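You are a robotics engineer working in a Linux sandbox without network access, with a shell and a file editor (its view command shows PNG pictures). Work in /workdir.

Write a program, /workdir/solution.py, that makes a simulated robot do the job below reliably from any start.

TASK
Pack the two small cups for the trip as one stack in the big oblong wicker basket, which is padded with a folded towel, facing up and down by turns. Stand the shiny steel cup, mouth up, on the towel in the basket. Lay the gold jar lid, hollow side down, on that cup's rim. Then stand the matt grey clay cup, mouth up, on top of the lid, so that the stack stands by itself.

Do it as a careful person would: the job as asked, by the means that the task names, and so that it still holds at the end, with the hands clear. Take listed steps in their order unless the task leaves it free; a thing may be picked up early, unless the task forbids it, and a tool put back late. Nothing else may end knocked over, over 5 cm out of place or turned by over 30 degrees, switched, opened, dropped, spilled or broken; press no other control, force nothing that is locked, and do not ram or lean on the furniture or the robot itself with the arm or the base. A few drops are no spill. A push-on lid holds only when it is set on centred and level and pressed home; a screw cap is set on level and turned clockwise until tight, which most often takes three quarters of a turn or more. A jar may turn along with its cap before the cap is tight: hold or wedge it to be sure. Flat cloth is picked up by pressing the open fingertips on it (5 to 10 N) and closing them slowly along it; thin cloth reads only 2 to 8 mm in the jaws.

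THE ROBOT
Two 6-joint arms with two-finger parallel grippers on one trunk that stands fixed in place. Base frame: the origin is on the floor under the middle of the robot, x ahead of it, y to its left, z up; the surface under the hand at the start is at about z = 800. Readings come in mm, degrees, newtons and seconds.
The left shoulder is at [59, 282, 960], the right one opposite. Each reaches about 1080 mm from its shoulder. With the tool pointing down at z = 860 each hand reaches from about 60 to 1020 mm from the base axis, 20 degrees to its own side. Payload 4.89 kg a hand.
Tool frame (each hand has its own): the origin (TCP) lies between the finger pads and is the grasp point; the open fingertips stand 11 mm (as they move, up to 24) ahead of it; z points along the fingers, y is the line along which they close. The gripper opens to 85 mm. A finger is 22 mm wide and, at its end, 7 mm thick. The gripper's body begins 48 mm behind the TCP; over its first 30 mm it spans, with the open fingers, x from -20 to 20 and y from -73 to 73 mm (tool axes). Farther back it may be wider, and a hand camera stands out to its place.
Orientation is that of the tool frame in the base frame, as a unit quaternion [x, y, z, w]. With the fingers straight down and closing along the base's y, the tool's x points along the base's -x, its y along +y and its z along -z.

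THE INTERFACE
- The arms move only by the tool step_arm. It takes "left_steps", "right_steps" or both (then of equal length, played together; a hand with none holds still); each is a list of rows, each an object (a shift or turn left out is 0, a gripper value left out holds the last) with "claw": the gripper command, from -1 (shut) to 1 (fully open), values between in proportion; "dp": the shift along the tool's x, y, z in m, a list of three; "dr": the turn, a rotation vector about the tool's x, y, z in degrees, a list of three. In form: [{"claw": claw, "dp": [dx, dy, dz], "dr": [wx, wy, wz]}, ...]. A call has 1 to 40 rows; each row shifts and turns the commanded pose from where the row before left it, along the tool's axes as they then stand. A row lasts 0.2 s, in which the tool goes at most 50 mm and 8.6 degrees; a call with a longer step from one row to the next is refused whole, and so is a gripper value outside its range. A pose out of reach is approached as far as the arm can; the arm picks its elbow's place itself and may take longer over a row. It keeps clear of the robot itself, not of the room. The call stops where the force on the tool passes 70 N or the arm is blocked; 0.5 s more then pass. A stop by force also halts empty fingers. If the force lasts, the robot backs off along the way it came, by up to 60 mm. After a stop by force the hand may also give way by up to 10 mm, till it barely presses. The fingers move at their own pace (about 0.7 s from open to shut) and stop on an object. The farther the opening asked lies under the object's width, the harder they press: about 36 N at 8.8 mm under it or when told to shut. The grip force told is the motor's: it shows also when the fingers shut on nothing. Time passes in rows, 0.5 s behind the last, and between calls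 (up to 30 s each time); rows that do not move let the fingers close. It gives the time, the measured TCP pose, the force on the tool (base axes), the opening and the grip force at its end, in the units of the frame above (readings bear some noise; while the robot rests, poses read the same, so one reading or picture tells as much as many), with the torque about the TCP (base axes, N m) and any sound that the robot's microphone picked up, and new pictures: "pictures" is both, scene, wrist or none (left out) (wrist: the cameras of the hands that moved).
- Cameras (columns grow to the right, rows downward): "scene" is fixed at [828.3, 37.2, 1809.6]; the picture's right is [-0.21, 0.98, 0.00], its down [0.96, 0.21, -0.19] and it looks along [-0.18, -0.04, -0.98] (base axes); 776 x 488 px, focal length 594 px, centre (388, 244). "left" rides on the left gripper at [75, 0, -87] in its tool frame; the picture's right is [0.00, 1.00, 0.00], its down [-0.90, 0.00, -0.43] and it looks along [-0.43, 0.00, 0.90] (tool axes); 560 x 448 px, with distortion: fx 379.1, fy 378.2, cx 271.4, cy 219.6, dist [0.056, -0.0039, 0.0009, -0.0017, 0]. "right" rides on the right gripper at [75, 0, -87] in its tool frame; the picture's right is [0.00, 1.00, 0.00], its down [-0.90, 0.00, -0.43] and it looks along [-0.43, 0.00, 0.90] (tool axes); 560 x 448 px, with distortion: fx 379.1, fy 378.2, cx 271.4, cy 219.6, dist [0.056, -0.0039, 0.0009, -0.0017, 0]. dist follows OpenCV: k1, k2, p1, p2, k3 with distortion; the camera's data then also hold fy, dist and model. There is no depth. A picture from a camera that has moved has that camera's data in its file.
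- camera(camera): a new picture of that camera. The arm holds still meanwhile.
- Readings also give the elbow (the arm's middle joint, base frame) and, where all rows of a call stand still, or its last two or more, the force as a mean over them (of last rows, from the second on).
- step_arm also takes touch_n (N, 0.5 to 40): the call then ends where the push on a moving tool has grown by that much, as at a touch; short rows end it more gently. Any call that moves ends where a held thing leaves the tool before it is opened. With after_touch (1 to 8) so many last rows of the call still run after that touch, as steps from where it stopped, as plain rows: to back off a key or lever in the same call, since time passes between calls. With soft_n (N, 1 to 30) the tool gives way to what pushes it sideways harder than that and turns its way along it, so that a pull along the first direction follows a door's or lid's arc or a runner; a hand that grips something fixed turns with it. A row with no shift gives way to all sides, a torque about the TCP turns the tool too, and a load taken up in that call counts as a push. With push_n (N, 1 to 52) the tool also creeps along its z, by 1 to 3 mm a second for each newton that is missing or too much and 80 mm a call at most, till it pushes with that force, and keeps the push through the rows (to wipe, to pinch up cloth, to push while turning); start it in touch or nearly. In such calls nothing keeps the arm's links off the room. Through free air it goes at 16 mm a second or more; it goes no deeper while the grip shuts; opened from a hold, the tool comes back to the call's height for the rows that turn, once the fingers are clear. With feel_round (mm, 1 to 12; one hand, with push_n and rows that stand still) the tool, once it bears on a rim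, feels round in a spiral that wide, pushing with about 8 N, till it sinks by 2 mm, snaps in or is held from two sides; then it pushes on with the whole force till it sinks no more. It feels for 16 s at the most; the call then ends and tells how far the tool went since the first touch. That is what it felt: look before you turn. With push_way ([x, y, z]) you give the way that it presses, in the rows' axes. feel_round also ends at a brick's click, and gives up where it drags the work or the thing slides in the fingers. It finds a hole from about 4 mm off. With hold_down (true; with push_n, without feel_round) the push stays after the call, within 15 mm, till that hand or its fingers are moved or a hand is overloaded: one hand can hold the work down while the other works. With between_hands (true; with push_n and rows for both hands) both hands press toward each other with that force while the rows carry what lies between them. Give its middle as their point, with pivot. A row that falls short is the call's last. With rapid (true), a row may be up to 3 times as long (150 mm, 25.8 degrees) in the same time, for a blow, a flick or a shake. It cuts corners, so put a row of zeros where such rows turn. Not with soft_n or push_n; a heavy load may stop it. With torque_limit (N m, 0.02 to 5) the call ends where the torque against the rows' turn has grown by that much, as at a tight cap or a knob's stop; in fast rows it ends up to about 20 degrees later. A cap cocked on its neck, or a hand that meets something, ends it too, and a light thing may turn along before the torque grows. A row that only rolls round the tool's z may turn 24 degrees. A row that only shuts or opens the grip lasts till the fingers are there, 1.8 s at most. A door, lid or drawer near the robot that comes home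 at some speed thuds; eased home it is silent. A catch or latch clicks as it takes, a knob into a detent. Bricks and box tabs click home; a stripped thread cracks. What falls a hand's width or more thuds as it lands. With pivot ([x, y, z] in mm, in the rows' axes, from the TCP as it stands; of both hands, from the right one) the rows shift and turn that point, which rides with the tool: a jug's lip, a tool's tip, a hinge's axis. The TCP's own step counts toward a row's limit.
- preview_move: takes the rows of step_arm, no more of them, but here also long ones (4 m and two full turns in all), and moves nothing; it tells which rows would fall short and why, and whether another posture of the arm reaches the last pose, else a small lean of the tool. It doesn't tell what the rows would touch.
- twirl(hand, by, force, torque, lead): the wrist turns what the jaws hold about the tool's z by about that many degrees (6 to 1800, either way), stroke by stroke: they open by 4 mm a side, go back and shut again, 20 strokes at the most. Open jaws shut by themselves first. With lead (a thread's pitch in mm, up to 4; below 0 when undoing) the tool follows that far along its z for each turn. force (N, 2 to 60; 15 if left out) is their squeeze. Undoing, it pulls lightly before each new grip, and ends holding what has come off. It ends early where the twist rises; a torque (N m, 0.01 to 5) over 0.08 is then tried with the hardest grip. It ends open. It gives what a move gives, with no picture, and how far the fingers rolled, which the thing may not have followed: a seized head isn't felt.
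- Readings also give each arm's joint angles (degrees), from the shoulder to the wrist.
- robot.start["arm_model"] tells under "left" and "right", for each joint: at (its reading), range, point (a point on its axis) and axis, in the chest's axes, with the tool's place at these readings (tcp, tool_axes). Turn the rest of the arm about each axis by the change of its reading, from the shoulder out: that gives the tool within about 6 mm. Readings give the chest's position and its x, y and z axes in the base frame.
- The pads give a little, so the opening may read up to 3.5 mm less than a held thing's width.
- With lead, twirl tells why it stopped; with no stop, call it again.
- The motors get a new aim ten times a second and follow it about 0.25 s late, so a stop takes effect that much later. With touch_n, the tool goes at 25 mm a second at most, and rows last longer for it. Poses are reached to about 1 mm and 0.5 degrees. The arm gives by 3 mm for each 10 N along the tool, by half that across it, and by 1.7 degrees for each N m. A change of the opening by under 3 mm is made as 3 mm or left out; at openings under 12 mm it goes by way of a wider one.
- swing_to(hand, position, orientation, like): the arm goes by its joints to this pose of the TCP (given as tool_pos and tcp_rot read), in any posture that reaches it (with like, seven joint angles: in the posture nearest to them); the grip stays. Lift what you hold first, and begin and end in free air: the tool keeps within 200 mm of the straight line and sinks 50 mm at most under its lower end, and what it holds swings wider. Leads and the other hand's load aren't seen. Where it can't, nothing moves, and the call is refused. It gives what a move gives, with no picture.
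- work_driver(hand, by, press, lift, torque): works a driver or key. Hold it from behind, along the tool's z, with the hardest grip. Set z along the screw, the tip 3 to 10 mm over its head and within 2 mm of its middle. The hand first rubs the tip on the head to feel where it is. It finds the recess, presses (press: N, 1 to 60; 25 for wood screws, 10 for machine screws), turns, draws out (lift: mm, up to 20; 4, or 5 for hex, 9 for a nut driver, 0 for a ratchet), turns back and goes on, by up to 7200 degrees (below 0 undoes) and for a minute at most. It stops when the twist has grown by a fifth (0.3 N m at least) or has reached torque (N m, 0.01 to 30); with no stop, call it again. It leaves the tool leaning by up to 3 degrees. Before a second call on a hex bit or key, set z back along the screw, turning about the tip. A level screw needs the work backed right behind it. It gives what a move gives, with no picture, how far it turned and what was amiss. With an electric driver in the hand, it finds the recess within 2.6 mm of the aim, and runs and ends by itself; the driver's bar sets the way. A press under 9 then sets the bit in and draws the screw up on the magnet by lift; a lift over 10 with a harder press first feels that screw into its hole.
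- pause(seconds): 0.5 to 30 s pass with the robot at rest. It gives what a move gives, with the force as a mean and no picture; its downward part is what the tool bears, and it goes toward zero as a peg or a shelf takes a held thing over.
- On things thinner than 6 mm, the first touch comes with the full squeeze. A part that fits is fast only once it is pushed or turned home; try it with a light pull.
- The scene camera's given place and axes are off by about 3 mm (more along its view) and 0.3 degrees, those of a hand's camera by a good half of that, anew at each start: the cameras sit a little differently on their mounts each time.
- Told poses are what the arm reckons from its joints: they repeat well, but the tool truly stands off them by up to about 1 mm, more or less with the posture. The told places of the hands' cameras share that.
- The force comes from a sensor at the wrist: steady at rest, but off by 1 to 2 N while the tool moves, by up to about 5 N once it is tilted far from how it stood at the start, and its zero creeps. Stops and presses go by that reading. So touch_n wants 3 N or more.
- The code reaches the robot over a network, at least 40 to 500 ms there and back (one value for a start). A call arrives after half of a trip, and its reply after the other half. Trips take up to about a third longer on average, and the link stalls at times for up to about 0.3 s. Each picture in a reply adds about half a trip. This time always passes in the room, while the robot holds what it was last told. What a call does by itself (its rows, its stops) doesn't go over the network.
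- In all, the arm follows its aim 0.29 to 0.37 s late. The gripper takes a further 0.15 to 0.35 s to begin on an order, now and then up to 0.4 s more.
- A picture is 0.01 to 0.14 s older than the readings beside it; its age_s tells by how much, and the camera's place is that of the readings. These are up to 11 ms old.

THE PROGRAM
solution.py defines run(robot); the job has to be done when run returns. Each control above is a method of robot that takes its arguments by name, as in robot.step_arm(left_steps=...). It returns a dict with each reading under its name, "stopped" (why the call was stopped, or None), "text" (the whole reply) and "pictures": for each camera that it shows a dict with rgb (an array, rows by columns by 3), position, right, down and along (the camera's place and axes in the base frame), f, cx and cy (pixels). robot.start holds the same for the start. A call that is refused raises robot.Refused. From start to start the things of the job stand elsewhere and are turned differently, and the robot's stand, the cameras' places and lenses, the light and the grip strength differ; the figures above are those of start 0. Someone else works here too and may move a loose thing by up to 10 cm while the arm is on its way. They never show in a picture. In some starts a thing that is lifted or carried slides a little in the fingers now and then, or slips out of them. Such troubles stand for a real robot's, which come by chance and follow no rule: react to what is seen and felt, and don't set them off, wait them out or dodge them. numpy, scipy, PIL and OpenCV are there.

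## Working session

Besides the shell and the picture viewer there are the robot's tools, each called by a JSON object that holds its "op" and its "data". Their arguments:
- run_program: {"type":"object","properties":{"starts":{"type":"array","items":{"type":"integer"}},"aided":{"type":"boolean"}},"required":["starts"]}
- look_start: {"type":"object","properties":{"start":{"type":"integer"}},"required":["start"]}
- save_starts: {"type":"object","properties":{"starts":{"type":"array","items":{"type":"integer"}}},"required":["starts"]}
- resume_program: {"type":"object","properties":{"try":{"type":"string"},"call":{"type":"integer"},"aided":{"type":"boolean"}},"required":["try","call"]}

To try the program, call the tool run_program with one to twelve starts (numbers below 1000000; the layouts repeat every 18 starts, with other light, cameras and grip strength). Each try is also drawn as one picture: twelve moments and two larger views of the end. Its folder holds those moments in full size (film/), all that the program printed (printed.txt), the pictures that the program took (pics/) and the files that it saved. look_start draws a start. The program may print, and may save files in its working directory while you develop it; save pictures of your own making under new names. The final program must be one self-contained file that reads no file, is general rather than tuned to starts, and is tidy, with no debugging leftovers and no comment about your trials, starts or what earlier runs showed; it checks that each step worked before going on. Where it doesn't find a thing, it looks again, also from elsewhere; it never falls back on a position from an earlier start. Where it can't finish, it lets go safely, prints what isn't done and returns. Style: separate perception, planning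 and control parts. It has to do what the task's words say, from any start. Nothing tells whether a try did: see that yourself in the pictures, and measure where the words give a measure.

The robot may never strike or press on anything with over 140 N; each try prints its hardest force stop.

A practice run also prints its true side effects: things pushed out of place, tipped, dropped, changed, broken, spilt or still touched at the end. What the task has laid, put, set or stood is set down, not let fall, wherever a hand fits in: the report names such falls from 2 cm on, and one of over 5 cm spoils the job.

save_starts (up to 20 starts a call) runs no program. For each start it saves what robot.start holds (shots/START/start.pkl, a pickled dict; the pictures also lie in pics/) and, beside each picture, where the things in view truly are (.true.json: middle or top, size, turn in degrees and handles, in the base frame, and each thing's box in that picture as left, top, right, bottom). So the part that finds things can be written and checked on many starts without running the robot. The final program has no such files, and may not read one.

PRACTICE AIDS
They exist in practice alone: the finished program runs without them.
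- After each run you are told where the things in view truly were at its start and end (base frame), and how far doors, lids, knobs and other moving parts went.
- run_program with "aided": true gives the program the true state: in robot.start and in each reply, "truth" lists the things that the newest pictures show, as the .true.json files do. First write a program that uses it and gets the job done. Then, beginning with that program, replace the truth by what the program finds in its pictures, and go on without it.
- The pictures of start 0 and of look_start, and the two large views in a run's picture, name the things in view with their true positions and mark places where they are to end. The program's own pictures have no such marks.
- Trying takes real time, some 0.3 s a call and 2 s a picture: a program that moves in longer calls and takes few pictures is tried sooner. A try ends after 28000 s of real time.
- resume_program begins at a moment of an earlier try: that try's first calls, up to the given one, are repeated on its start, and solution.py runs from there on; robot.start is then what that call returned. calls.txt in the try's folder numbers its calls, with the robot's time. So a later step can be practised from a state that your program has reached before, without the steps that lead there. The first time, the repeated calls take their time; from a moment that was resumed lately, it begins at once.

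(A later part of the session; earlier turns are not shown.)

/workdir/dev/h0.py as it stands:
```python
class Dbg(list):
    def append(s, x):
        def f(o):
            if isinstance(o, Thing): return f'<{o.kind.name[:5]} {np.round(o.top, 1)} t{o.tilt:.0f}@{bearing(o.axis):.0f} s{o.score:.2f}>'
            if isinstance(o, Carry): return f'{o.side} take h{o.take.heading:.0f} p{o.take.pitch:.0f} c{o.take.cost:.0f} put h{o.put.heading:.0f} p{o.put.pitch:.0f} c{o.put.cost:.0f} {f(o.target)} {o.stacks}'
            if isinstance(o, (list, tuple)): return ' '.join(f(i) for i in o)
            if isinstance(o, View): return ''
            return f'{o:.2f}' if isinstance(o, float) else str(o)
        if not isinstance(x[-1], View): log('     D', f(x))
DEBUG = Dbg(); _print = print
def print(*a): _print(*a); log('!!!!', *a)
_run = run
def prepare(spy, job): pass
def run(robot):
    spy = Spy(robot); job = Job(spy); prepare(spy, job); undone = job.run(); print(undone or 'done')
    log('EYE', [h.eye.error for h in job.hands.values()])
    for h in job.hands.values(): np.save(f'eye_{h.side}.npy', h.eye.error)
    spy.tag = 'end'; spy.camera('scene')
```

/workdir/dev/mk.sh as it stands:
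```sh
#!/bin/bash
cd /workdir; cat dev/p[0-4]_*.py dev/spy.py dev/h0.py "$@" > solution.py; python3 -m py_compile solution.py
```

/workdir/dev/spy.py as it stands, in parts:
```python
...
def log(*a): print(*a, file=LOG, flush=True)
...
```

{"op": "run_program", "data": {"starts": [19,20,21], "aided": true}}

```text
start 19: the program crashed; ended at 2 s after 1 calls; force stops 0; side effects: none; picture: runs/011_start19/film.png
truly, at the start (base frame, mm): dosing cup middle [850.0, -100.0, 830.0], turned 0.0 degrees; folded tea towel middle [800.0, 180.0, 816.0], turned 0.0 degrees; lid middle [750.0, -80.0, 807.0], turned 0.0 degrees; unfired clay cup middle [850.0, -200.0, 828.0], turned 0.0 degrees; banding wheel head middle [557.0, 220.0, 885.0], turned to -0.0 degrees (shut 0.0, open 360.0); card reader middle [620.0, -233.0, 827.0], turned 90.0 degrees; card reader five key middle [661.0, -233.0, 831.0], slid to -0.0 (shut 0.0, open 2.0); stapler arm middle [470.0, -369.0, 841.0], turned to -0.0 degrees (shut 0.0, open 9.0); banding wheel middle [550.0, 220.0, 830.0], turned 90.0 degrees; sheet of wrapping paper middle [540.0, -100.0, 800.0], its own corners [[663.0, -196.0, 800.0], [656.0, 4.0, 800.0], [417.0, -4.0, 801.0], [424.0, -204.0, 800.0]], 100% lying open; card reader enter key middle [693.0, -216.0, 825.0], slid to -0.0 (shut 0.0, open 2.0); card reader cancel key middle [693.0, -249.0, 825.0], slid to -0.0 (shut 0.0, open 2.0); stapler middle [470.0, -370.0, 816.0], turned 90.0 degrees; tape dispenser middle [570.0, -370.0, 836.0], turned 95.0 degrees; plain terracotta pot middle [500.0, 380.0, 846.0], turned 0.0 degrees; slip brush middle [453.0, 80.0, 804.0], turned 0.0 degrees
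truly, at the end (base frame, mm): dosing cup middle [850.0, -100.0, 830.0], turned 0.0 degrees; folded tea towel middle [800.0, 180.0, 816.0], turned 0.0 degrees; lid middle [750.0, -80.0, 807.0], turned 0.0 degrees; unfired clay cup middle [850.0, -200.0, 828.0], turned 0.0 degrees; spare jar lid middle [470.0, 520.0, 872.0], turned -90.0 degrees; plain terracotta pot middle [500.0, 380.0, 846.0], turned 0.0 degrees; banding wheel head middle [557.0, 220.0, 885.0], turned to -0.0 degrees (shut 0.0, open 360.0); card reader middle [620.0, -233.0, 827.0], turned 90.0 degrees; spare jar middle [470.0, 520.0, 837.0], turned -90.0 degrees; card reader five key middle [661.0, -233.0, 831.0], slid to -0.0 (shut 0.0, open 2.0); stapler arm middle [470.0, -369.0, 841.0], turned to -0.0 degrees (shut 0.0, open 9.0); seed bead jar lid middle [490.0, 620.0, 872.0], turned -90.0 degrees; sheet of wrapping paper middle [540.0, -100.0, 800.0], its own corners [[663.0, -196.0, 800.0], [656.0, 4.0, 800.0], [417.0, -4.0, 801.0], [424.0, -204.0, 800.0]], 100% lying open; card reader enter key middle [693.0, -216.0, 825.0], slid to -0.0 (shut 0.0, open 2.0); card reader cancel key middle [693.0, -249.0, 825.0], slid to -0.0 (shut 0.0, open 2.0); cone of red wool middle [690.0, 420.0, 865.0], turned 0.0 degrees
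truly, parts that move: banding wheel head turns from 0 (shut) to 360 (open) degrees: -0 at the start, -0 to -0 on the way, -0 at the end; card reader five key slides from 0 (shut) to 2 (open) mm: -0 at the start, -0 to -0 on the way, -0 at the end; stapler arm turns from 0 (shut) to 9 (open) degrees: -0 at the start, -0 to -0 on the way, -0 at the end; card reader enter key slides from 0 (shut) to 2 (open) mm: -0 at the start, -0 to -0 on the way, -0 at the end; card reader cancel key slides from 0 (shut) to 2 (open) mm: -0 at the start, -0 to -0 on the way, -0 at the end
Traceback (most recent call last):
  File "solution.py", line 1211, in run
    spy = Spy(robot); job = Job(spy); prepare(spy, job); undone = job.run(); print(undone or 'done')
                                                                  ~~~~~~~^^
  File "solution.py", line 929, in run
    if self.advance():
       ~~~~~~~~~~~~^^
  File "solution.py", line 946, in advance
    self.survey()
    ~~~~~~~~~~~^^
  File "solution.py", line 996, in survey
    views = self.look_over_table()
  File "solution.py", line 987, in look_over_table
    hand, own = self.use(side), []
                ~~~~~~~~^^^^^^
  File "solution.py", line 975, in use
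    other.park()
    ~~~~~~~~~~^^
  File "solution.py", line 869, in park
    self.travel(place, tool_turn(0, 0))
    ~~~~~~~~~~~^^^^^^^^^^^^^^^^^^^^^^^^
  File "solution.py", line 864, in travel
    self.go(self.reach.within(at_height(point, max(height, point[2])), turn), turn, 25 if self.load else 45)
    ~~~~~~~^^^^^^^^^^^^^^^^^^^^^^^^^^^^^^^^^^^^^^^^^^^^^^^^^^^^^^^^^^^^^^^^^^^^^^^^^^^^^^^^^^^^^^^^^^^^^^^^^
  File "solution.py", line 853, in go
    stopped = self.move(point, turn, pace, touch)
  File "solution.py", line 844, in move
    stopped = stopped or self.play(rows[i:i + 40], **({"touch_n": touch} if touch else {}))
                         ~~~~~~~~~^^^^^^^^^^^^^^^^^^^^^^^^^^^^^^^^^^^^^^^^^^^^^^^^^^^^^^^^^
  File "solution.py", line 818, in play
    self.reading = self.robot.step_arm(**{f"{self.side}_steps": rows}, **options)
                   ~~~~~~~~~~~~~~~~~~~^^^^^^^^^^^^^^^^^^^^^^^^^^^^^^^^^^^^^^^^^^^
  File "solution.py", line 1184, in step_arm
    log('  ', rep['clock'], h[0], len(k[h + '_steps']), rep[h + '_tool_pos'], rep[h + '_gripper_width'], rep[h + '_grip_force'], rep[h + '_force'], (rep['stopped'] or '')[:60], 'HEARD' if 'heard' in rep['text'] else '')
    ~~~^^^^^^^^^^^^^^^^^^^^^^^^^^^^^^^^^^^^^^^^^^^^^^^^^^^^^^^^^^^^^^^^^^^^^^^^^^^^^^^^^^^^^^^^^^^^^^^^^^^^^^^^^^^^^^^^^^^^^^^^^^^^^^^^^^^^^^^^^^^^^^^^^^^^^^^^^^^^^^^^^^^^^^^^^^^^^^^^^^^^^^^^^^^^^^^^^^^^^^^^^^^^^^^^^^^^
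  File "solution.py", line 1176, in log
    def log(*a): print(*a, file=LOG, flush=True)
                 ~~~~~^^^^^^^^^^^^^^^^^^^^^^^^^^
TypeError: print() got an unexpected keyword argument 'file'

start 20: the program crashed; ended at 2 s after 1 calls; force stops 0; side effects: none; picture: runs/011_start20/film.png
truly, at the start (base frame, mm): dosing cup middle [950.0, -100.0, 830.0], turned 0.0 degrees; folded tea towel middle [900.0, 180.0, 816.0], turned 0.0 degrees; lid middle [850.0, -80.0, 807.0], turned 0.0 degrees; unfired clay cup middle [950.0, -200.0, 828.0], turned 0.0 degrees; banding wheel head middle [657.0, 220.0, 885.0], turned to -0.0 degrees (shut 0.0, open 360.0); plain terracotta pot middle [600.0, 380.0, 846.0], turned 0.0 degrees; banding wheel middle [650.0, 220.0, 830.0], turned 90.0 degrees; stapler arm middle [570.0, -369.0, 841.0], turned to -0.0 degrees (shut 0.0, open 9.0); cone of red wool middle [790.0, 420.0, 865.0], turned 0.0 degrees; stapler middle [570.0, -370.0, 816.0], turned 90.0 degrees; card reader middle [720.0, -233.0, 827.0], turned 90.0 degrees; tape dispenser middle [670.0, -370.0, 836.0], turned 95.0 degrees; spare jar lid middle [570.0, 520.0, 872.0], turned -90.0 degrees; card reader five key middle [761.0, -233.0, 831.0], slid to -0.0 (shut 0.0, open 2.0); spare jar middle [570.0, 520.0, 837.0], turned -90.0 degrees; card reader cancel key middle [793.0, -249.0, 825.0], slid to -0.0 (shut 0.0, open 2.0)
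truly, at the end (base frame, mm): dosing cup middle [950.0, -100.0, 830.0], turned 0.0 degrees; folded tea towel middle [900.0, 180.0, 816.0], turned 0.0 degrees; lid middle [850.0, -80.0, 807.0], turned 0.0 degrees; unfired clay cup middle [950.0, -200.0, 828.0], turned 0.0 degrees; spare jar lid middle [570.0, 520.0, 872.0], turned -90.0 degrees; stapler arm middle [570.0, -369.0, 841.0], turned to -0.0 degrees (shut 0.0, open 9.0); plain terracotta pot middle [600.0, 380.0, 846.0], turned 0.0 degrees; stapler middle [570.0, -370.0, 816.0], turned 90.0 degrees; card reader middle [720.0, -233.0, 827.0], turned 90.0 degrees; tape dispenser middle [670.0, -370.0, 836.0], turned 95.0 degrees; spare jar middle [570.0, 520.0, 837.0], turned -90.0 degrees; card reader five key middle [761.0, -233.0, 831.0], slid to -0.0 (shut 0.0, open 2.0); banding wheel head middle [657.0, 220.0, 885.0], turned to -0.0 degrees (shut 0.0, open 360.0); seed bead jar lid middle [590.0, 620.0, 872.0], turned -90.0 degrees; card reader cancel key middle [793.0, -249.0, 825.0], slid to -0.0 (shut 0.0, open 2.0); sheet of wrapping paper middle [640.0, -100.0, 800.0], its own corners [[763.0, -196.0, 800.0], [756.0, 4.0, 800.0], [517.0, -4.0, 801.0], [524.0, -204.0, 800.0]], 100% lying open
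truly, parts that move: banding wheel head turns from 0 (shut) to 360 (open) degrees: -0 at the start, -0 to -0 on the way, -0 at the end; stapler arm turns from 0 (shut) to 9 (open) degrees: -0 at the start, -0 to -0 on the way, -0 at the end; card reader five key slides from 0 (shut) to 2 (open) mm: -0 at the start, -0 to -0 on the way, -0 at the end; card reader cancel key slides from 0 (shut) to 2 (open) mm: -0 at the start, -0 to -0 on the way, -0 at the end
Traceback (most recent call last):
  File "solution.py", line 1211, in run
    spy = Spy(robot); job = Job(spy); prepare(spy, job); undone = job.run(); print(undone or 'done')
                                                                  ~~~~~~~^^
  File "solution.py", line 929, in run
    if self.advance():
       ~~~~~~~~~~~~^^
  File "solution.py", line 946, in advance
    self.survey()
    ~~~~~~~~~~~^^
  File "solution.py", line 996, in survey
    views = self.look_over_table()
  File "solution.py", line 987, in look_over_table
    hand, own = self.use(side), []
                ~~~~~~~~^^^^^^
  File "solution.py", line 975, in use
    other.park()
    ~~~~~~~~~~^^
  File "solution.py", line 869, in park
    self.travel(place, tool_turn(0, 0))
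    ~~~~~~~~~~~^^^^^^^^^^^^^^^^^^^^^^^^
  File "solution.py", line 864, in travel
    self.go(self.reach.within(at_height(point, max(height, point[2])), turn), turn, 25 if self.load else 45)
    ~~~~~~~^^^^^^^^^^^^^^^^^^^^^^^^^^^^^^^^^^^^^^^^^^^^^^^^^^^^^^^^^^^^^^^^^^^^^^^^^^^^^^^^^^^^^^^^^^^^^^^^^
  File "solution.py", line 853, in go
    stopped = self.move(point, turn, pace, touch)
  File "solution.py", line 844, in move
    stopped = stopped or self.play(rows[i:i + 40], **({"touch_n": touch} if touch else {}))
                         ~~~~~~~~~^^^^^^^^^^^^^^^^^^^^^^^^^^^^^^^^^^^^^^^^^^^^^^^^^^^^^^^^^
  File "solution.py", line 818, in play
    self.reading = self.robot.step_arm(**{f"{self.side}_steps": rows}, **options)
                   ~~~~~~~~~~~~~~~~~~~^^^^^^^^^^^^^^^^^^^^^^^^^^^^^^^^^^^^^^^^^^^
  File "solution.py", line 1184, in step_arm
    log('  ', rep['clock'], h[0], len(k[h + '_steps']), rep[h + '_tool_pos'], rep[h + '_gripper_width'], rep[h + '_grip_force'], rep[h + '_force'], (rep['stopped'] or '')[:60], 'HEARD' if 'heard' in rep['text'] else '')
    ~~~^^^^^^^^^^^^^^^^^^^^^^^^^^^^^^^^^^^^^^^^^^^^^^^^^^^^^^^^^^^^^^^^^^^^^^^^^^^^^^^^^^^^^^^^^^^^^^^^^^^^^^^^^^^^^^^^^^^^^^^^^^^^^^^^^^^^^^^^^^^^^^^^^^^^^^^^^^^^^^^^^^^^^^^^^^^^^^^^^^^^^^^^^^^^^^^^^^^^^^^^^^^^^^^^^^^^
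  File "solution.py", line 1176, in log
    def log(*a): print(*a, file=LOG, flush=True)
                 ~~~~~^^^^^^^^^^^^^^^^^^^^^^^^^^
TypeError: print() got an unexpected keyword argument 'file'

start 21: the program crashed; ended at 2 s after 1 calls; force stops 0; side effects: none; picture: runs/011_start21/film.png
truly, at the start (base frame, mm): dosing cup middle [900.0, -100.0, 830.0], turned 0.0 degrees; folded tea towel middle [850.0, 180.0, 816.0], turned 0.0 degrees; lid middle [800.0, -80.0, 807.0], turned 0.0 degrees; unfired clay cup middle [900.0, -200.0, 828.0], turned 0.0 degrees; banding wheel head middle [607.0, 220.0, 885.0], turned to -0.0 degrees (shut 0.0, open 360.0); stapler arm middle [520.0, -369.0, 841.0], turned to -0.0 degrees (shut 0.0, open 9.0); banding wheel middle [600.0, 220.0, 830.0], turned 90.0 degrees; tape dispenser middle [620.0, -370.0, 836.0], turned 95.0 degrees; stapler middle [520.0, -370.0, 816.0], turned 90.0 degrees; plain terracotta pot middle [550.0, 380.0, 846.0], turned 0.0 degrees; card reader middle [670.0, -233.0, 827.0], turned 90.0 degrees; wicker basket middle [850.0, 180.0, 865.0], turned 90.0 degrees; card reader five key middle [711.0, -233.0, 831.0], slid to -0.0 (shut 0.0, open 2.0); cone of red wool middle [740.0, 420.0, 865.0], turned 0.0 degrees; slip brush middle [503.0, 80.0, 804.0], turned 0.0 degrees; card reader cancel key middle [743.0, -249.0, 825.0], slid to -0.0 (shut 0.0, open 2.0)
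truly, at the end (base frame, mm): dosing cup middle [900.0, -100.0, 830.0], turned 0.0 degrees; folded tea towel middle [850.0, 180.0, 816.0], turned 0.0 degrees; lid middle [800.0, -80.0, 807.0], turned 0.0 degrees; unfired clay cup middle [900.0, -200.0, 828.0], turned 0.0 degrees; stapler arm middle [520.0, -369.0, 841.0], turned to -0.0 degrees (shut 0.0, open 9.0); tape dispenser middle [620.0, -370.0, 836.0], turned 95.0 degrees; stapler middle [520.0, -370.0, 816.0], turned 90.0 degrees; spare jar lid middle [520.0, 520.0, 872.0], turned -90.0 degrees; plain terracotta pot middle [550.0, 380.0, 846.0], turned 0.0 degrees; card reader middle [670.0, -233.0, 827.0], turned 90.0 degrees; card reader five key middle [711.0, -233.0, 831.0], slid to -0.0 (shut 0.0, open 2.0); spare jar middle [520.0, 520.0, 837.0], turned -90.0 degrees; card reader cancel key middle [743.0, -249.0, 825.0], slid to -0.0 (shut 0.0, open 2.0); banding wheel head middle [607.0, 220.0, 885.0], turned to -0.0 degrees (shut 0.0, open 360.0); card reader enter key middle [743.0, -216.0, 825.0], slid to -0.0 (shut 0.0, open 2.0); calculator 7 key middle [830.0, -366.0, 824.0], slid to -0.0 (shut 0.0, open 3.0)
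truly, parts that move: banding wheel head turns from 0 (shut) to 360 (open) degrees: -0 at the start, -0 to -0 on the way, -0 at the end; stapler arm turns from 0 (shut) to 9 (open) degrees: -0 at the start, -0 to -0 on the way, -0 at the end; card reader five key slides from 0 (shut) to 2 (open) mm: -0 at the start, -0 to -0 on the way, -0 at the end; card reader cancel key slides from 0 (shut) to 2 (open) mm: -0 at the start, -0 to -0 on the way, -0 at the end; card reader enter key slides from 0 (shut) to 2 (open) mm: -0 at the start, -0 to -0 on the way, -0 at the end; calculator 7 key slides from 0 (shut) to 3 (open) mm: -0 at the start, -0 to -0 on the way, -0 at the end
Traceback (most recent call last):
  File "solution.py", line 1211, in run
    spy = Spy(robot); job = Job(spy); prepare(spy, job); undone = job.run(); print(undone or 'done')
                                                                  ~~~~~~~^^
  File "solution.py", line 929, in run
    if self.advance():
       ~~~~~~~~~~~~^^
  File "solution.py", line 946, in advance
    self.survey()
    ~~~~~~~~~~~^^
  File "solution.py", line 996, in survey
    views = self.look_over_table()
  File "solution.py", line 987, in look_over_table
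    hand, own = self.use(side), []
                ~~~~~~~~^^^^^^
  File "solution.py", line 975, in use
    other.park()
    ~~~~~~~~~~^^
  File "solution.py", line 869, in park
    self.travel(place, tool_turn(0, 0))
    ~~~~~~~~~~~^^^^^^^^^^^^^^^^^^^^^^^^
  File "solution.py", line 864, in travel
    self.go(self.reach.within(at_height(point, max(height, point[2])), turn), turn, 25 if self.load else 45)
    ~~~~~~~^^^^^^^^^^^^^^^^^^^^^^^^^^^^^^^^^^^^^^^^^^^^^^^^^^^^^^^^^^^^^^^^^^^^^^^^^^^^^^^^^^^^^^^^^^^^^^^^^
  File "solution.py", line 853, in go
    stopped = self.move(point, turn, pace, touch)
  File "solution.py", line 844, in move
    stopped = stopped or self.play(rows[i:i + 40], **({"touch_n": touch} if touch else {}))
                         ~~~~~~~~~^^^^^^^^^^^^^^^^^^^^^^^^^^^^^^^^^^^^^^^^^^^^^^^^^^^^^^^^^
  File "solution.py", line 818, in play
    self.reading = self.robot.step_arm(**{f"{self.side}_steps": rows}, **options)
                   ~~~~~~~~~~~~~~~~~~~^^^^^^^^^^^^^^^^^^^^^^^^^^^^^^^^^^^^^^^^^^^
  File "solution.py", line 1184, in step_arm
    log('  ', rep['clock'], h[0], len(k[h + '_steps']), rep[h + '_tool_pos'], rep[h + '_gripper_width'], rep[h + '_grip_force'], rep[h + '_force'], (rep['stopped'] or '')[:60], 'HEARD' if 'heard' in rep['text'] else '')
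    ~~~^^^^^^^^^^^^^^^^^^^^^^^^^^^^^^^^^^^^^^^^^^^^^^^^^^^^^^^^^^^^^^^^^^^^^^^^^^^^^^^^^^^^^^^^^^^^^^^^^^^^^^^^^^^^^^^^^^^^^^^^^^^^^^^^^^^^^^^^^^^^^^^^^^^^^^^^^^^^^^^^^^^^^^^^^^^^^^^^^^^^^^^^^^^^^^^^^^^^^^^^^^^^^^^^^^^^
  File "solution.py", line 1176, in log
    def log(*a): print(*a, file=LOG, flush=True)
                 ~~~~~^^^^^^^^^^^^^^^^^^^^^^^^^^
TypeError: print() got an unexpected keyword argument 'file'
```

```bash
cd /workdir && sed -i "s/^def log(\*a): print(\*a, file=LOG, flush=True)/def log(*a): LOG.write(' '.join(map(str, a)) + '\\\\n'); LOG.flush()/" dev/spy.py && python3 - <<'E'
s=open('/workdir/dev/h0.py').read()
s=s.replace("prepare(spy, job); undone = job.run(); print(undone or 'done')\n","""undone = None
    try: prepare(spy, job); undone = job.run(); print(undone or 'done')
    except Exception as e:
        import traceback; log(traceback.format_exc()); print('CRASH', repr(e), traceback.extract_tb(e.__traceback__)[-1].lineno)
""")
open('/workdir/dev/h0.py','w').write(s)
E
grep -n "def log" dev/spy.py; dev/mk.sh
```

```text
5:def log(*a): LOG.write(' '.join(map(str, a)) + '\n'); LOG.flush()
```

{"op": "run_program", "data": {"starts": [20], "aided": true}}

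```text
start 20: the program ran to its end; ended at 255 s after 137 calls; force stops 0; side effects: none; picture: runs/012_start20/film.png
truly, at the start (base frame, mm): dosing cup middle [950.0, -100.0, 830.0], turned 0.0 degrees; folded tea towel middle [900.0, 180.0, 816.0], turned 0.0 degrees; lid middle [850.0, -80.0, 807.0], turned 0.0 degrees; unfired clay cup middle [950.0, -200.0, 828.0], turned 0.0 degrees; banding wheel head middle [657.0, 220.0, 885.0], turned to -0.0 degrees (shut 0.0, open 360.0); plain terracotta pot middle [600.0, 380.0, 846.0], turned 0.0 degrees; banding wheel middle [650.0, 220.0, 830.0], turned 90.0 degrees; stapler arm middle [570.0, -369.0, 841.0], turned to -0.0 degrees (shut 0.0, open 9.0); cone of red wool middle [790.0, 420.0, 865.0], turned 0.0 degrees; stapler middle [570.0, -370.0, 816.0], turned 90.0 degrees; card reader middle [720.0, -233.0, 827.0], turned 90.0 degrees; tape dispenser middle [670.0, -370.0, 836.0], turned 95.0 degrees; spare jar lid middle [570.0, 520.0, 872.0], turned -90.0 degrees; card reader five key middle [761.0, -233.0, 831.0], slid to -0.0 (shut 0.0, open 2.0); spare jar middle [570.0, 520.0, 837.0], turned -90.0 degrees; card reader cancel key middle [793.0, -249.0, 825.0], slid to -0.0 (shut 0.0, open 2.0)
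truly, at the end (base frame, mm): dosing cup middle [900.0, 186.0, 855.0], turned -2.0 degrees; folded tea towel middle [900.0, 180.0, 816.0], turned 0.0 degrees; lid middle [899.0, 195.0, 892.0], turned -22.0 degrees; unfired clay cup middle [900.0, 197.0, 926.0], turned 35.0 degrees; spare jar lid middle [570.0, 520.0, 872.0], turned -90.0 degrees; stapler arm middle [570.0, -369.0, 841.0], turned to -0.0 degrees (shut 0.0, open 9.0); plain terracotta pot middle [600.0, 380.0, 846.0], turned 0.0 degrees; spare jar middle [570.0, 520.0, 837.0], turned -90.0 degrees; stapler middle [570.0, -370.0, 816.0], turned 90.0 degrees; banding wheel head middle [657.0, 220.0, 885.0], turned to -0.0 degrees (shut 0.0, open 360.0); seed bead jar lid middle [590.0, 620.0, 872.0], turned -90.0 degrees; tape dispenser middle [670.0, -370.0, 836.0], turned 95.0 degrees; seed bead jar middle [590.0, 620.0, 837.0], turned -90.0 degrees; banding wheel middle [650.0, 220.0, 830.0], turned 90.0 degrees; cone of red wool middle [790.0, 420.0, 865.0], turned 0.0 degrees; card reader middle [720.0, -233.0, 827.0], turned 90.0 degrees
truly, parts that move: banding wheel head turns from 0 (shut) to 360 (open) degrees: -0 at the start, -0 to -0 on the way, -0 at the end; stapler arm turns from 0 (shut) to 9 (open) degrees: -0 at the start, -0 to -0 on the way, -0 at the end; card reader five key slides from 0 (shut) to 2 (open) mm: -0 at the start, -0 to -0 on the way, -0 at the end; card reader cancel key slides from 0 (shut) to 2 (open) mm: -0 at the start, -0 to -0 on the way, -0 at the end; card reader enter key slides from 0 (shut) to 2 (open) mm: -0 at the start, -0 to -0 on the way, -0 at the end; calculator 8 key slides from 0 (shut) to 3 (open) mm: -0 at the start, -0 to -0 on the way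, -0 at the end; calculator 9 key slides from 0 (shut) to 3 (open) mm: -0 at the start, -0 to -0 on the way, -0 at the end; calculator 7 key slides from 0 (shut) to 3 (open) mm: -0 at the start, -0 to -0 on the way, -0 at the end
done
```

```bash
cd /workdir; grep -v "LOOK" runs/012_start20/log.txt | sed -n '10,200p' | cut -c1-170 | awk 'NR<=42 || /PLAN|PUT|!!!!|EYE/'; echo; tail -62 runs/012_start20/log.txt | grep -n "" | head -1 >/dev/null; grep -n "PLAN <gold" -A44 runs/012_start20/log.txt | tail -22 | cut -c5-170
```

```text
   25.6 l 4 [600.2, 90.9, 1129.4] 85.3 0.0 [1.0, 0.3, 0.0]  
     D [147. 150.] 90 [ 3. -7. -0.] 0.81
     D [147. 150.] 173 [-1. 30. -7.] 0.13
     D PLAN <steel [ 947.3 -100.6  861.7] t0@-166 s1.48> right take h42 p15 c19 put h16 p15 c15 <steel [ 690. -100.  860.] t0@0 s1.00> False
   39.2 l 8 [479.8, 400.7, 1129.9] 85.3 0.1 [0.7, -0.5, -0.1]  
   43.0 r 13 [933.5, -113.3, 989.3] 85.3 0.1 [0.0, -0.2, 1.1]  
   44.7 r 4 [933.6, -113.4, 919.6] 85.3 0.1 [-0.1, -0.7, 0.6]  
     D <steel [949.8 -99.7 861.1] t0@159 s1.49> 1.00
   47.7 r 7 [942.0, -106.8, 890.0] 85.3 0.1 [-0.7, -0.2, 1.1]  
     D <steel [ 949.9 -100.1  861.3] t0@168 s1.51> 1.00
   50.9 r 8 [949.3, -100.5, 850.6] 85.3 0.1 [0.5, -0.7, 2.3]  
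     D <steel [950.2 -99.6 861.8] t0@121 s1.52> 1.00
   53.7 r 1 [949.3, -100.5, 850.8] 67.2 22.3 [0.2, -0.3, 2.0]  
   54.9 r 1 [949.3, -100.5, 850.8] 67.2 22.4 [0.4, -0.4, 1.8]  
   56.2 r 2 [949.7, -100.4, 862.3] 67.2 22.2 [0.5, -0.7, 0.4]  
   57.8 r 3 [949.4, -100.5, 928.8] 67.2 22.8 [0.5, -0.4, -0.4]  
   61.0 r 11 [689.3, -100.7, 928.7] 67.2 22.4 [0.1, -0.8, 0.7]  
     D <steel [ 690.1 -100.1  940.2] t0@-60 s1.52> 0.64
   64.8 r 6 [689.2, -100.3, 873.3] 67.2 22.7 [-0.2, -0.8, 1.4]  
     D <steel [691.3 -99.8 884.2] t1@-143 s1.52> 0.67
   66.6 r 1 [688.3, -100.1, 873.4] 67.2 22.7 [0.1, -0.5, 1.2]  
   71.4 r 23 [688.0, -100.8, 851.4] 67.2 22.5 [0.6, -0.3, 3.0] stopped in row 19 (right hand): the force on the tool change 
     D <steel [ 688.8 -100.7  861.2] t0@-111 s1.56> 0.67
   73.7 r 1 [687.9, -100.8, 851.2] 85.3 0.0 [1.0, -0.5, 1.3]  
   75.0 r 1 [688.0, -100.8, 851.2] 85.3 0.1 [1.0, -0.3, 1.2]  
   77.0 r 5 [669.8, -106.2, 918.5] 85.3 0.2 [0.6, 0.2, 1.2]  
     D <steel [ 687.9 -101.2  861.6] t0@-94 s1.46> 1.00
     D PLAN <steel [ 687.9 -101.2  861.6] t0@-94 s1.46> left take h-30 p5 c5 put h-7 p5 c5 <steel [898.  185.5 885. ] t0@0 s1.00> True
   79.3 r 3 [670.5, -106.4, 989.4] 85.3 0.1 [0.5, -0.5, 1.0]  
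   82.0 r 9 [479.8, -399.3, 1130.0] 85.3 0.0 [0.0, -0.2, 0.7]  
   85.6 l 13 [681.9, -97.5, 988.9] 85.3 0.0 [-0.3, 0.5, -0.2]  
   87.3 l 4 [681.7, -97.2, 919.7] 85.3 0.1 [0.2, -0.1, 0.1]  
     D <steel [ 688.1 -102.7  863.5] t0@-81 s1.40> 1.00
   90.1 l 6 [684.1, -99.7, 891.5] 85.3 0.1 [0.4, -0.1, 0.2]  
     D <steel [ 688.4 -103.2  862.8] t0@-96 s1.47> 1.00
   93.5 l 9 [687.1, -101.5, 851.2] 85.3 0.1 [0.3, 0.1, 0.4]  
     D <steel [ 687.3 -101.6  861.4] t0@-75 s1.65> 1.00
   96.5 l 1 [687.1, -101.5, 851.3] 66.8 21.7 [0.1, 0.0, 0.7]  
   97.6 l 1 [687.1, -101.5, 851.3] 66.8 21.7 [0.2, 0.3, 0.7]  
   99.0 l 2 [687.1, -101.4, 862.8] 66.8 22.2 [0.7, 0.3, -1.1]  
   101.2 l 6 [686.1, -101.5, 1001.5] 66.8 22.0 [0.7, -0.1, -1.0]  
   105.3 l 15 [898.7, 185.7, 1002.8] 66.8 22.4 [0.3, -0.6, -0.4]  
     D PUT <steel [898.  185.5 885. ] t0@0 s1.00> <steel [899.7 185.8 885.7] t0@36 s1.41> 
     D PLAN <gold  [850.5 -81.4 815.3] t0@133 s1.22> left take h16 p15 c34 put h-6 p15 c15 <gold  [899.7 195.2 899.7] t0@0 s1.00> True
     D PUT <gold  [900.7 195.4 899.7] t0@0 s1.00> <gold  [900.6 194.1 897.6] t0@-158 s1.20> <steel [899.7 186.  885.7] t0@36 s1.41>
     D PLAN <clay  [ 949.1 -200.3  855.3] t0@165 s1.64> right take h5 p5 c17 put h16 p5 c5 <clay  [ 690. -100.  855.] t0@0 s1.00> False
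     D PLAN <clay  [ 689.7 -100.8  856. ] t0@147 s1.77> left take h-30 p5 c5 put h-6 p5 c6 <clay  [900.8 196.1 952.6] t0@0 s1.00> True
     D PUT <clay  [899.5 196.4 952.6] t0@0 s1.00> <clay  [900.3 195.9 953.9] t1@92 s1.57> <gold  [899.5 194.7 897.6] t0@-158 s1.20>
!!!! done
EYE [array([ 0.75423078,  0.2780919 , -0.97385657]), array([ 1.03002485,  0.76287979, -4.00276254])]

     D <steel [899.7 186.  884.4] t0@36 s1.23> 0.58
   151.7 l 1 [895.7, 196.1, 937.6] 61.1 22.3 [0.2, -0.6, 0.3]  
   157.0 l 24 [895.4, 195.4, 909.4] 61.1 22.8 [-0.1, -0.3, 1.1] stopped in row 22 (left hand): the force on the tool changed 
   LOOK 28 look-at-load [('dosing', [900.0, 186.0, 855.0], 0), ('lid', [899.0, 196.0, 892.0], 0), ('unfire', [950.0, -200.0, 828.0], 0)]
     D <gold  [899.9 194.7 898.6] t0@-0 s1.01> 0.72
   159.3 l 1 [895.5, 195.4, 909.4] 85.3 0.0 [0.1, -0.3, 0.6]  
   160.5 l 1 [895.5, 195.4, 909.4] 85.3 0.1 [0.1, -0.1, 0.4]  
   162.5 l 5 [876.6, 197.7, 976.7] 85.3 0.1 [0.0, -0.3, -0.6]  
   LOOK 29 stack-up [('dosing', [900.0, 186.0, 855.0], 0), ('lid', [899.0, 196.0, 892.0], 0), ('unfire', [950.0, -200.0, 828.0], 0)]
     D PUT <gold  [900.7 195.4 899.7] t0@0 s1.00> <gold  [900.6 194.1 897.6] t0@-158 s1.20> <steel [899.7 186.  885.7] t0@36 s1.41>
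     D PLAN <clay  [ 949.1 -200.3  855.3] t0@165 s1.64> right take h5 p5 c17 put h16 p5 c5 <clay  [ 690. -100.  855.] t0@0 s1.00> False
   165.6 l 1 [877.0, 197.6, 989.4] 85.3 0.1 [0.0, -0.7, -0.2]  
   168.8 l 11 [479.8, 398.7, 1130.8] 85.3 0.0 [0.6, -0.5, -0.2]  
   172.1 r 12 [919.8, -201.8, 989.1] 85.3 0.1 [-0.1, -0.7, 1.1]  
   173.8 r 4 [941.3, -200.5, 918.5] 85.3 0.0 [-0.8, -1.4, 1.0]  
   LOOK 30 pick [('dosing', [900.0, 186.0, 855.0], 0), ('lid', [899.0, 196.0, 892.0], 0), ('unfire', [950.0, -200.0, 828.0], 0)]
     D <clay  [ 951.4 -200.2  857.1] t0@-40 s1.84> 1.00
   176.6 r 6 [946.4, -200.5, 890.5] 85.3 0.0 [0.7, -0.6, 0.3]  
   LOOK 31 pick [('dosing', [900.0, 186.0, 855.0], 0), ('lid', [899.0, 196.0, 892.0], 0), ('unfire', [950.0, -200.0, 828.0], 0)]
     D <clay  [ 951.4 -199.8  857. ] t0@-38 s1.78> 1.00
   180.1 r 9 [950.2, -200.5, 849.7] 85.3 0.1 [-0.2, 0.3, 0.5]  
   LOOK 32 pick [('dosing', [900.0, 186.0, 855.0], 0), ('lid', [899.0, 196.0, 892.0], 0), ('unfire', [950.0, -200.0, 828.0], 0)]
```

```bash
cd /workdir && ls dev && wc -l dev/p*.py && cat dev/p0_head.py dev/p1_view.py
```

```text
base.py
e1.py
e2.py
e3.py
e4.py
e5.py
e6.py
e7.py
e8.py
h0.py
lab.py
mk.sh
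p0_head.py
p1_view.py
p1_x_fit.py
p1_y_find.py
p1_z_ground.py
p2_plan.py
p3_ctrl.py
p4_job.py
sheet.py
spy.py
  170 dev/p0_head.py
   68 dev/p1_view.py
   88 dev/p1_x_fit.py
  162 dev/p1_y_find.py
   26 dev/p1_z_ground.py
  265 dev/p2_plan.py
  129 dev/p3_ctrl.py
  263 dev/p4_job.py
 1171 total
"""Stack a steel cup, a jar lid and a clay cup on the towel in the wicker basket.

Lengths are in mm and angles in degrees, in the robot's base frame.
"""
from contextlib import suppress
from dataclasses import dataclass, replace
from itertools import combinations, product

import cv2
import numpy as np
from scipy.optimize import least_squares
from scipy.spatial import cKDTree
from scipy.spatial.transform import Rotation

UP = np.array([0.0, 0.0, 1.0])
HANDS = ("left", "right")


@dataclass(frozen=True)
class Kind:
    """A round thing of the job."""
    name: str
    radius: float       # of its top
    foot: float         # radius of its underside
    height: float
    overlap: float      # how far the fingertips reach down past its top
    edges: tuple        # radii of the circles that show on its top


STEEL = Kind("steel cup", 34.0, 29.0, 60.0, 27.0, (31.7, 33.8))
LID = Kind("gold lid", 30.5, 30.5, 14.0, 9.0, (23.4, 25.1, 29.3, 29.3))
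CLAY = Kind("clay cup", 34.0, 21.0, 55.0, 22.0, (29.8, 33.9))
LAYERS = (STEEL, LID, CLAY)

TABLE_Z = 800.0
TABLE_AREA = (700, 0), (450, 650)       # middle and half size of the area that is searched
TOWEL_RISE = 25.0                       # the towel's top over the table
BASKET_HALF = np.array([180.0, 125.0])  # half length and half width at the rim
BASKET_HEIGHT = 130.0
BASKET_FLOOR = 7.0
TOWEL_HALF = 80.0
OPEN = 85.0                             # the gripper's widest opening


class Setback(Exception):
    """A step did not work out; the job goes on from a fresh look."""


class Stuck(Exception):
    """The job cannot be finished."""


def unit(v):
    return np.asarray(v, float) / np.linalg.norm(v, axis=-1, keepdims=True)


def level_way(degrees):
    return np.array([np.cos(np.radians(degrees)), np.sin(np.radians(degrees)), 0.0 * degrees])


def bearing(way):
    return float(np.degrees(np.arctan2(way[1], way[0])))


def wrapped(degrees):
    return (degrees + 180) % 360 - 180


def at_height(point, z):
    return np.array([point[0], point[1], z], float)


def apart(a, b):
    """Distance between two points as seen from above."""
    return float(np.hypot(a[0] - b[0], a[1] - b[1]))


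def tip_lead(opening):
    """How far the fingertips stand ahead of the TCP."""
    return float(np.interp(opening, [0, 40, 60, 72, 85], [24, 22, 19, 15.6, 11]))


@dataclass
class Thing:
    """Where a round thing is: the middle of its top, and its axis from foot to top."""
    kind: Kind
    top: np.ndarray
    axis: np.ndarray
    score: float = 1.0

    @property
    def foot(self):
        return self.top - self.kind.height * self.axis

    @property
    def middle(self):
        return self.top - self.kind.height / 2 * self.axis

    @property
    def tilt(self):
        return float(np.degrees(np.arccos(np.clip(self.axis[2], -1, 1))))

    @property
    def lowest(self):
        lean = np.sin(np.radians(self.tilt))
        return min(self.foot[2] - lean * self.kind.foot, self.top[2] - lean * self.kind.radius)

    @property
    def lying(self):
        return self.tilt > 60

    @property
    def tipped(self):
        return self.kind is LID and self.tilt > 7

    def moved(self, turn, shift):
        return replace(self, top=turn.apply(self.top) + shift, axis=turn.apply(self.axis))

    def rings(self, count=5, around=24):
        """Points on its wall."""
        turn = np.linspace(0, 2 * np.pi, around, endpoint=False)
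        a, b = across(self.axis)
        ring = np.outer(np.cos(turn), a) + np.outer(np.sin(turn), b)
        return np.vstack([self.foot + s * self.kind.height * self.axis
                          + ring * (self.kind.foot + np.sqrt(s) * (self.kind.radius - self.kind.foot))
                          for s in np.linspace(0, 1, count)])


def standing(kind, foot):
    return Thing(kind, foot + kind.height * UP, UP)


def across(axis):
    """Two unit vectors at right angles to the axis and to each other."""
    a = unit(np.cross(np.where(np.abs(axis[..., 1:2]) < 0.9, [0.0, 1.0, 0.0], [1.0, 0.0, 0.0]), axis))
    return a, np.cross(axis, a)


@dataclass
class Basket:
    centre: np.ndarray
    yaw: float
    towel: np.ndarray   # middle of the towel's top

    def local(self, points):
        d = np.asarray(points, float)[..., :2] - self.centre[:2]
        return np.stack([d @ level_way(self.yaw)[:2], d @ level_way(self.yaw + 90)[:2]], -1)

    def outside(self, points):
        """How far points lie outside the rim, seen from above; negative within it."""
        over = np.abs(self.local(points)) - BASKET_HALF
        return np.linalg.norm(np.maximum(over, 0), axis=-1) + np.minimum(over.max(-1), 0)

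    def floor(self, points):
        """The height of the towel, the basket's floor or the table at these points."""
        on_towel = np.abs(self.local(points + at_height(self.centre[:2] - self.towel[:2], 0))).max(-1) < TOWEL_HALF
        return np.where(on_towel, self.towel[2], TABLE_Z + BASKET_FLOOR * (self.outside(points) < -20))

    def walls(self):
        """Points on the rim and on the walls, which slope inward toward the floor."""
        side = np.linspace(-1, 1, 40)
        outline = np.vstack([np.c_[side, np.full(40, s)] for s in (-1, 1)]
                            + [np.c_[np.full(40, s), side] for s in (-1, 1)])
        axes = np.array([level_way(self.yaw), level_way(self.yaw + 90)])
        rings = [(BASKET_HEIGHT, 0.0), (BASKET_HEIGHT, 14.0)]
        rings += [(z, 7 + 0.17 * (BASKET_HEIGHT - z)) for z in np.arange(10, BASKET_HEIGHT, 10)]
        return np.vstack([at_height(self.centre, TABLE_Z + z) + (outline * (BASKET_HALF - inset)) @ axes
                          for z, inset in rings])


# ====================================================================== perception

class View:
    """A picture and its camera."""

    def __init__(self, picture):
        rgb = np.asarray(picture["rgb"], np.float32) / 255
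        self.lab = cv2.GaussianBlur(cv2.cvtColor(rgb, cv2.COLOR_RGB2Lab), (0, 0), 0.7)
        self.position = np.array(picture["position"], float)
        self.axes = np.array([picture[key] for key in ("right", "down", "along")], float)
        self.focal = np.array([picture["f"], picture.get("fy", picture["f"])], float)
        self.centre = np.array([picture["cx"], picture["cy"]], float)
        self.dist = np.array(picture.get("dist", np.zeros(5)), float)
        self.clear = np.zeros(rgb.shape[:2], np.uint8)
        self.clear[2:-2, 2:-2] = 1
        self.tool_point = self.tool_turn = None
        self._edges = {}

    def hide(self, points):
        """Leave out of sight what lies within the outline of these points."""
        hull = cv2.convexHull(np.round(self.project(points)).astype(np.int32))
        cv2.fillConvexPoly(self.clear, hull, 0)

    def project(self, points):
        local = (np.asarray(points, float) - self.position) @ self.axes.T
        depth = np.maximum(local[..., 2], 1.0)
        x, y = np.clip(local[..., 0] / depth, -2, 2), np.clip(local[..., 1] / depth, -2, 2)
        k1, k2, p1, p2, k3 = self.dist
        r2 = np.minimum(x * x + y * y, 1.5)
        gain = 1 + r2 * (k1 + r2 * (k2 + r2 * k3))
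        return np.stack([x * gain + 2 * p1 * x * y + p2 * (r2 + 2 * x * x),
                         y * gain + 2 * p2 * x * y + p1 * (r2 + 2 * y * y)], -1) * self.focal + self.centre

    def sample(self, points, image=None):
        """The colours at a grid of points, and which of the points are in sight."""
        pixels = self.project(points).astype(np.float32)
        colours = cv2.remap(self.lab if image is None else image, pixels, None, cv2.INTER_LINEAR,
                            borderMode=cv2.BORDER_REPLICATE)
        return colours, cv2.remap(self.clear, pixels, None, cv2.INTER_NEAREST) > 0

    def edges(self, blur):
        """Edge strength, relative to the surroundings, as a vector at twice the edge normal's angle."""
        if 0 not in self._edges:
            gy, gx = np.gradient(self.lab, axis=(0, 1))
            size = np.sqrt((gx * gx + gy * gy).sum(-1))
            scale = (size + 1e-3) * (cv2.GaussianBlur(size, (0, 0), 3) + 0.6)
            self._edges[0] = np.dstack([(gx * gx - gy * gy).sum(-1), 2 * (gx * gy).sum(-1)]) / scale[..., None]
        if blur not in self._edges:
            self._edges[blur] = cv2.GaussianBlur(self._edges[0], (0, 0), blur)
        return self._edges[blur]

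    def edge_match(self, points, tangents, slack):
        """How well edges run along the tangents, within about `slack` mm of the points."""
        way = self.project(points + 0.5 * tangents) - self.project(points)
        pixels = slack * self.focal[0] / np.linalg.norm(points[0, 0] - self.position)
        found, seen = self.sample(points, self.edges(min(6, round(2 * pixels) / 2)))
        dx, dy = way[..., 0], way[..., 1]
        return (found[..., 0] * (dy * dy - dx * dx) - found[..., 1] * 2 * dx * dy) / (dx * dx + dy * dy + 1e-9), seen


def finger_outlines(opening):
    """Corner points of the two fingers and their links, in the tool frame."""
    half, lead = opening / 2, tip_lead(opening)
    pad = [(x, half + y, lead + z) for x, y, z in product((-11.5, 11.5), (-0.3, 8), (0.5, -38))]
    link = [(x, half + y, lead + z) for x in (-14, 14) for y, z in ((6, -8), (16, -14), (30, -38), (5, -62), (34, -62))]
    return [np.array(part) * [1, side, 1] for part in (pad, link) for side in (-1, 1)]
```

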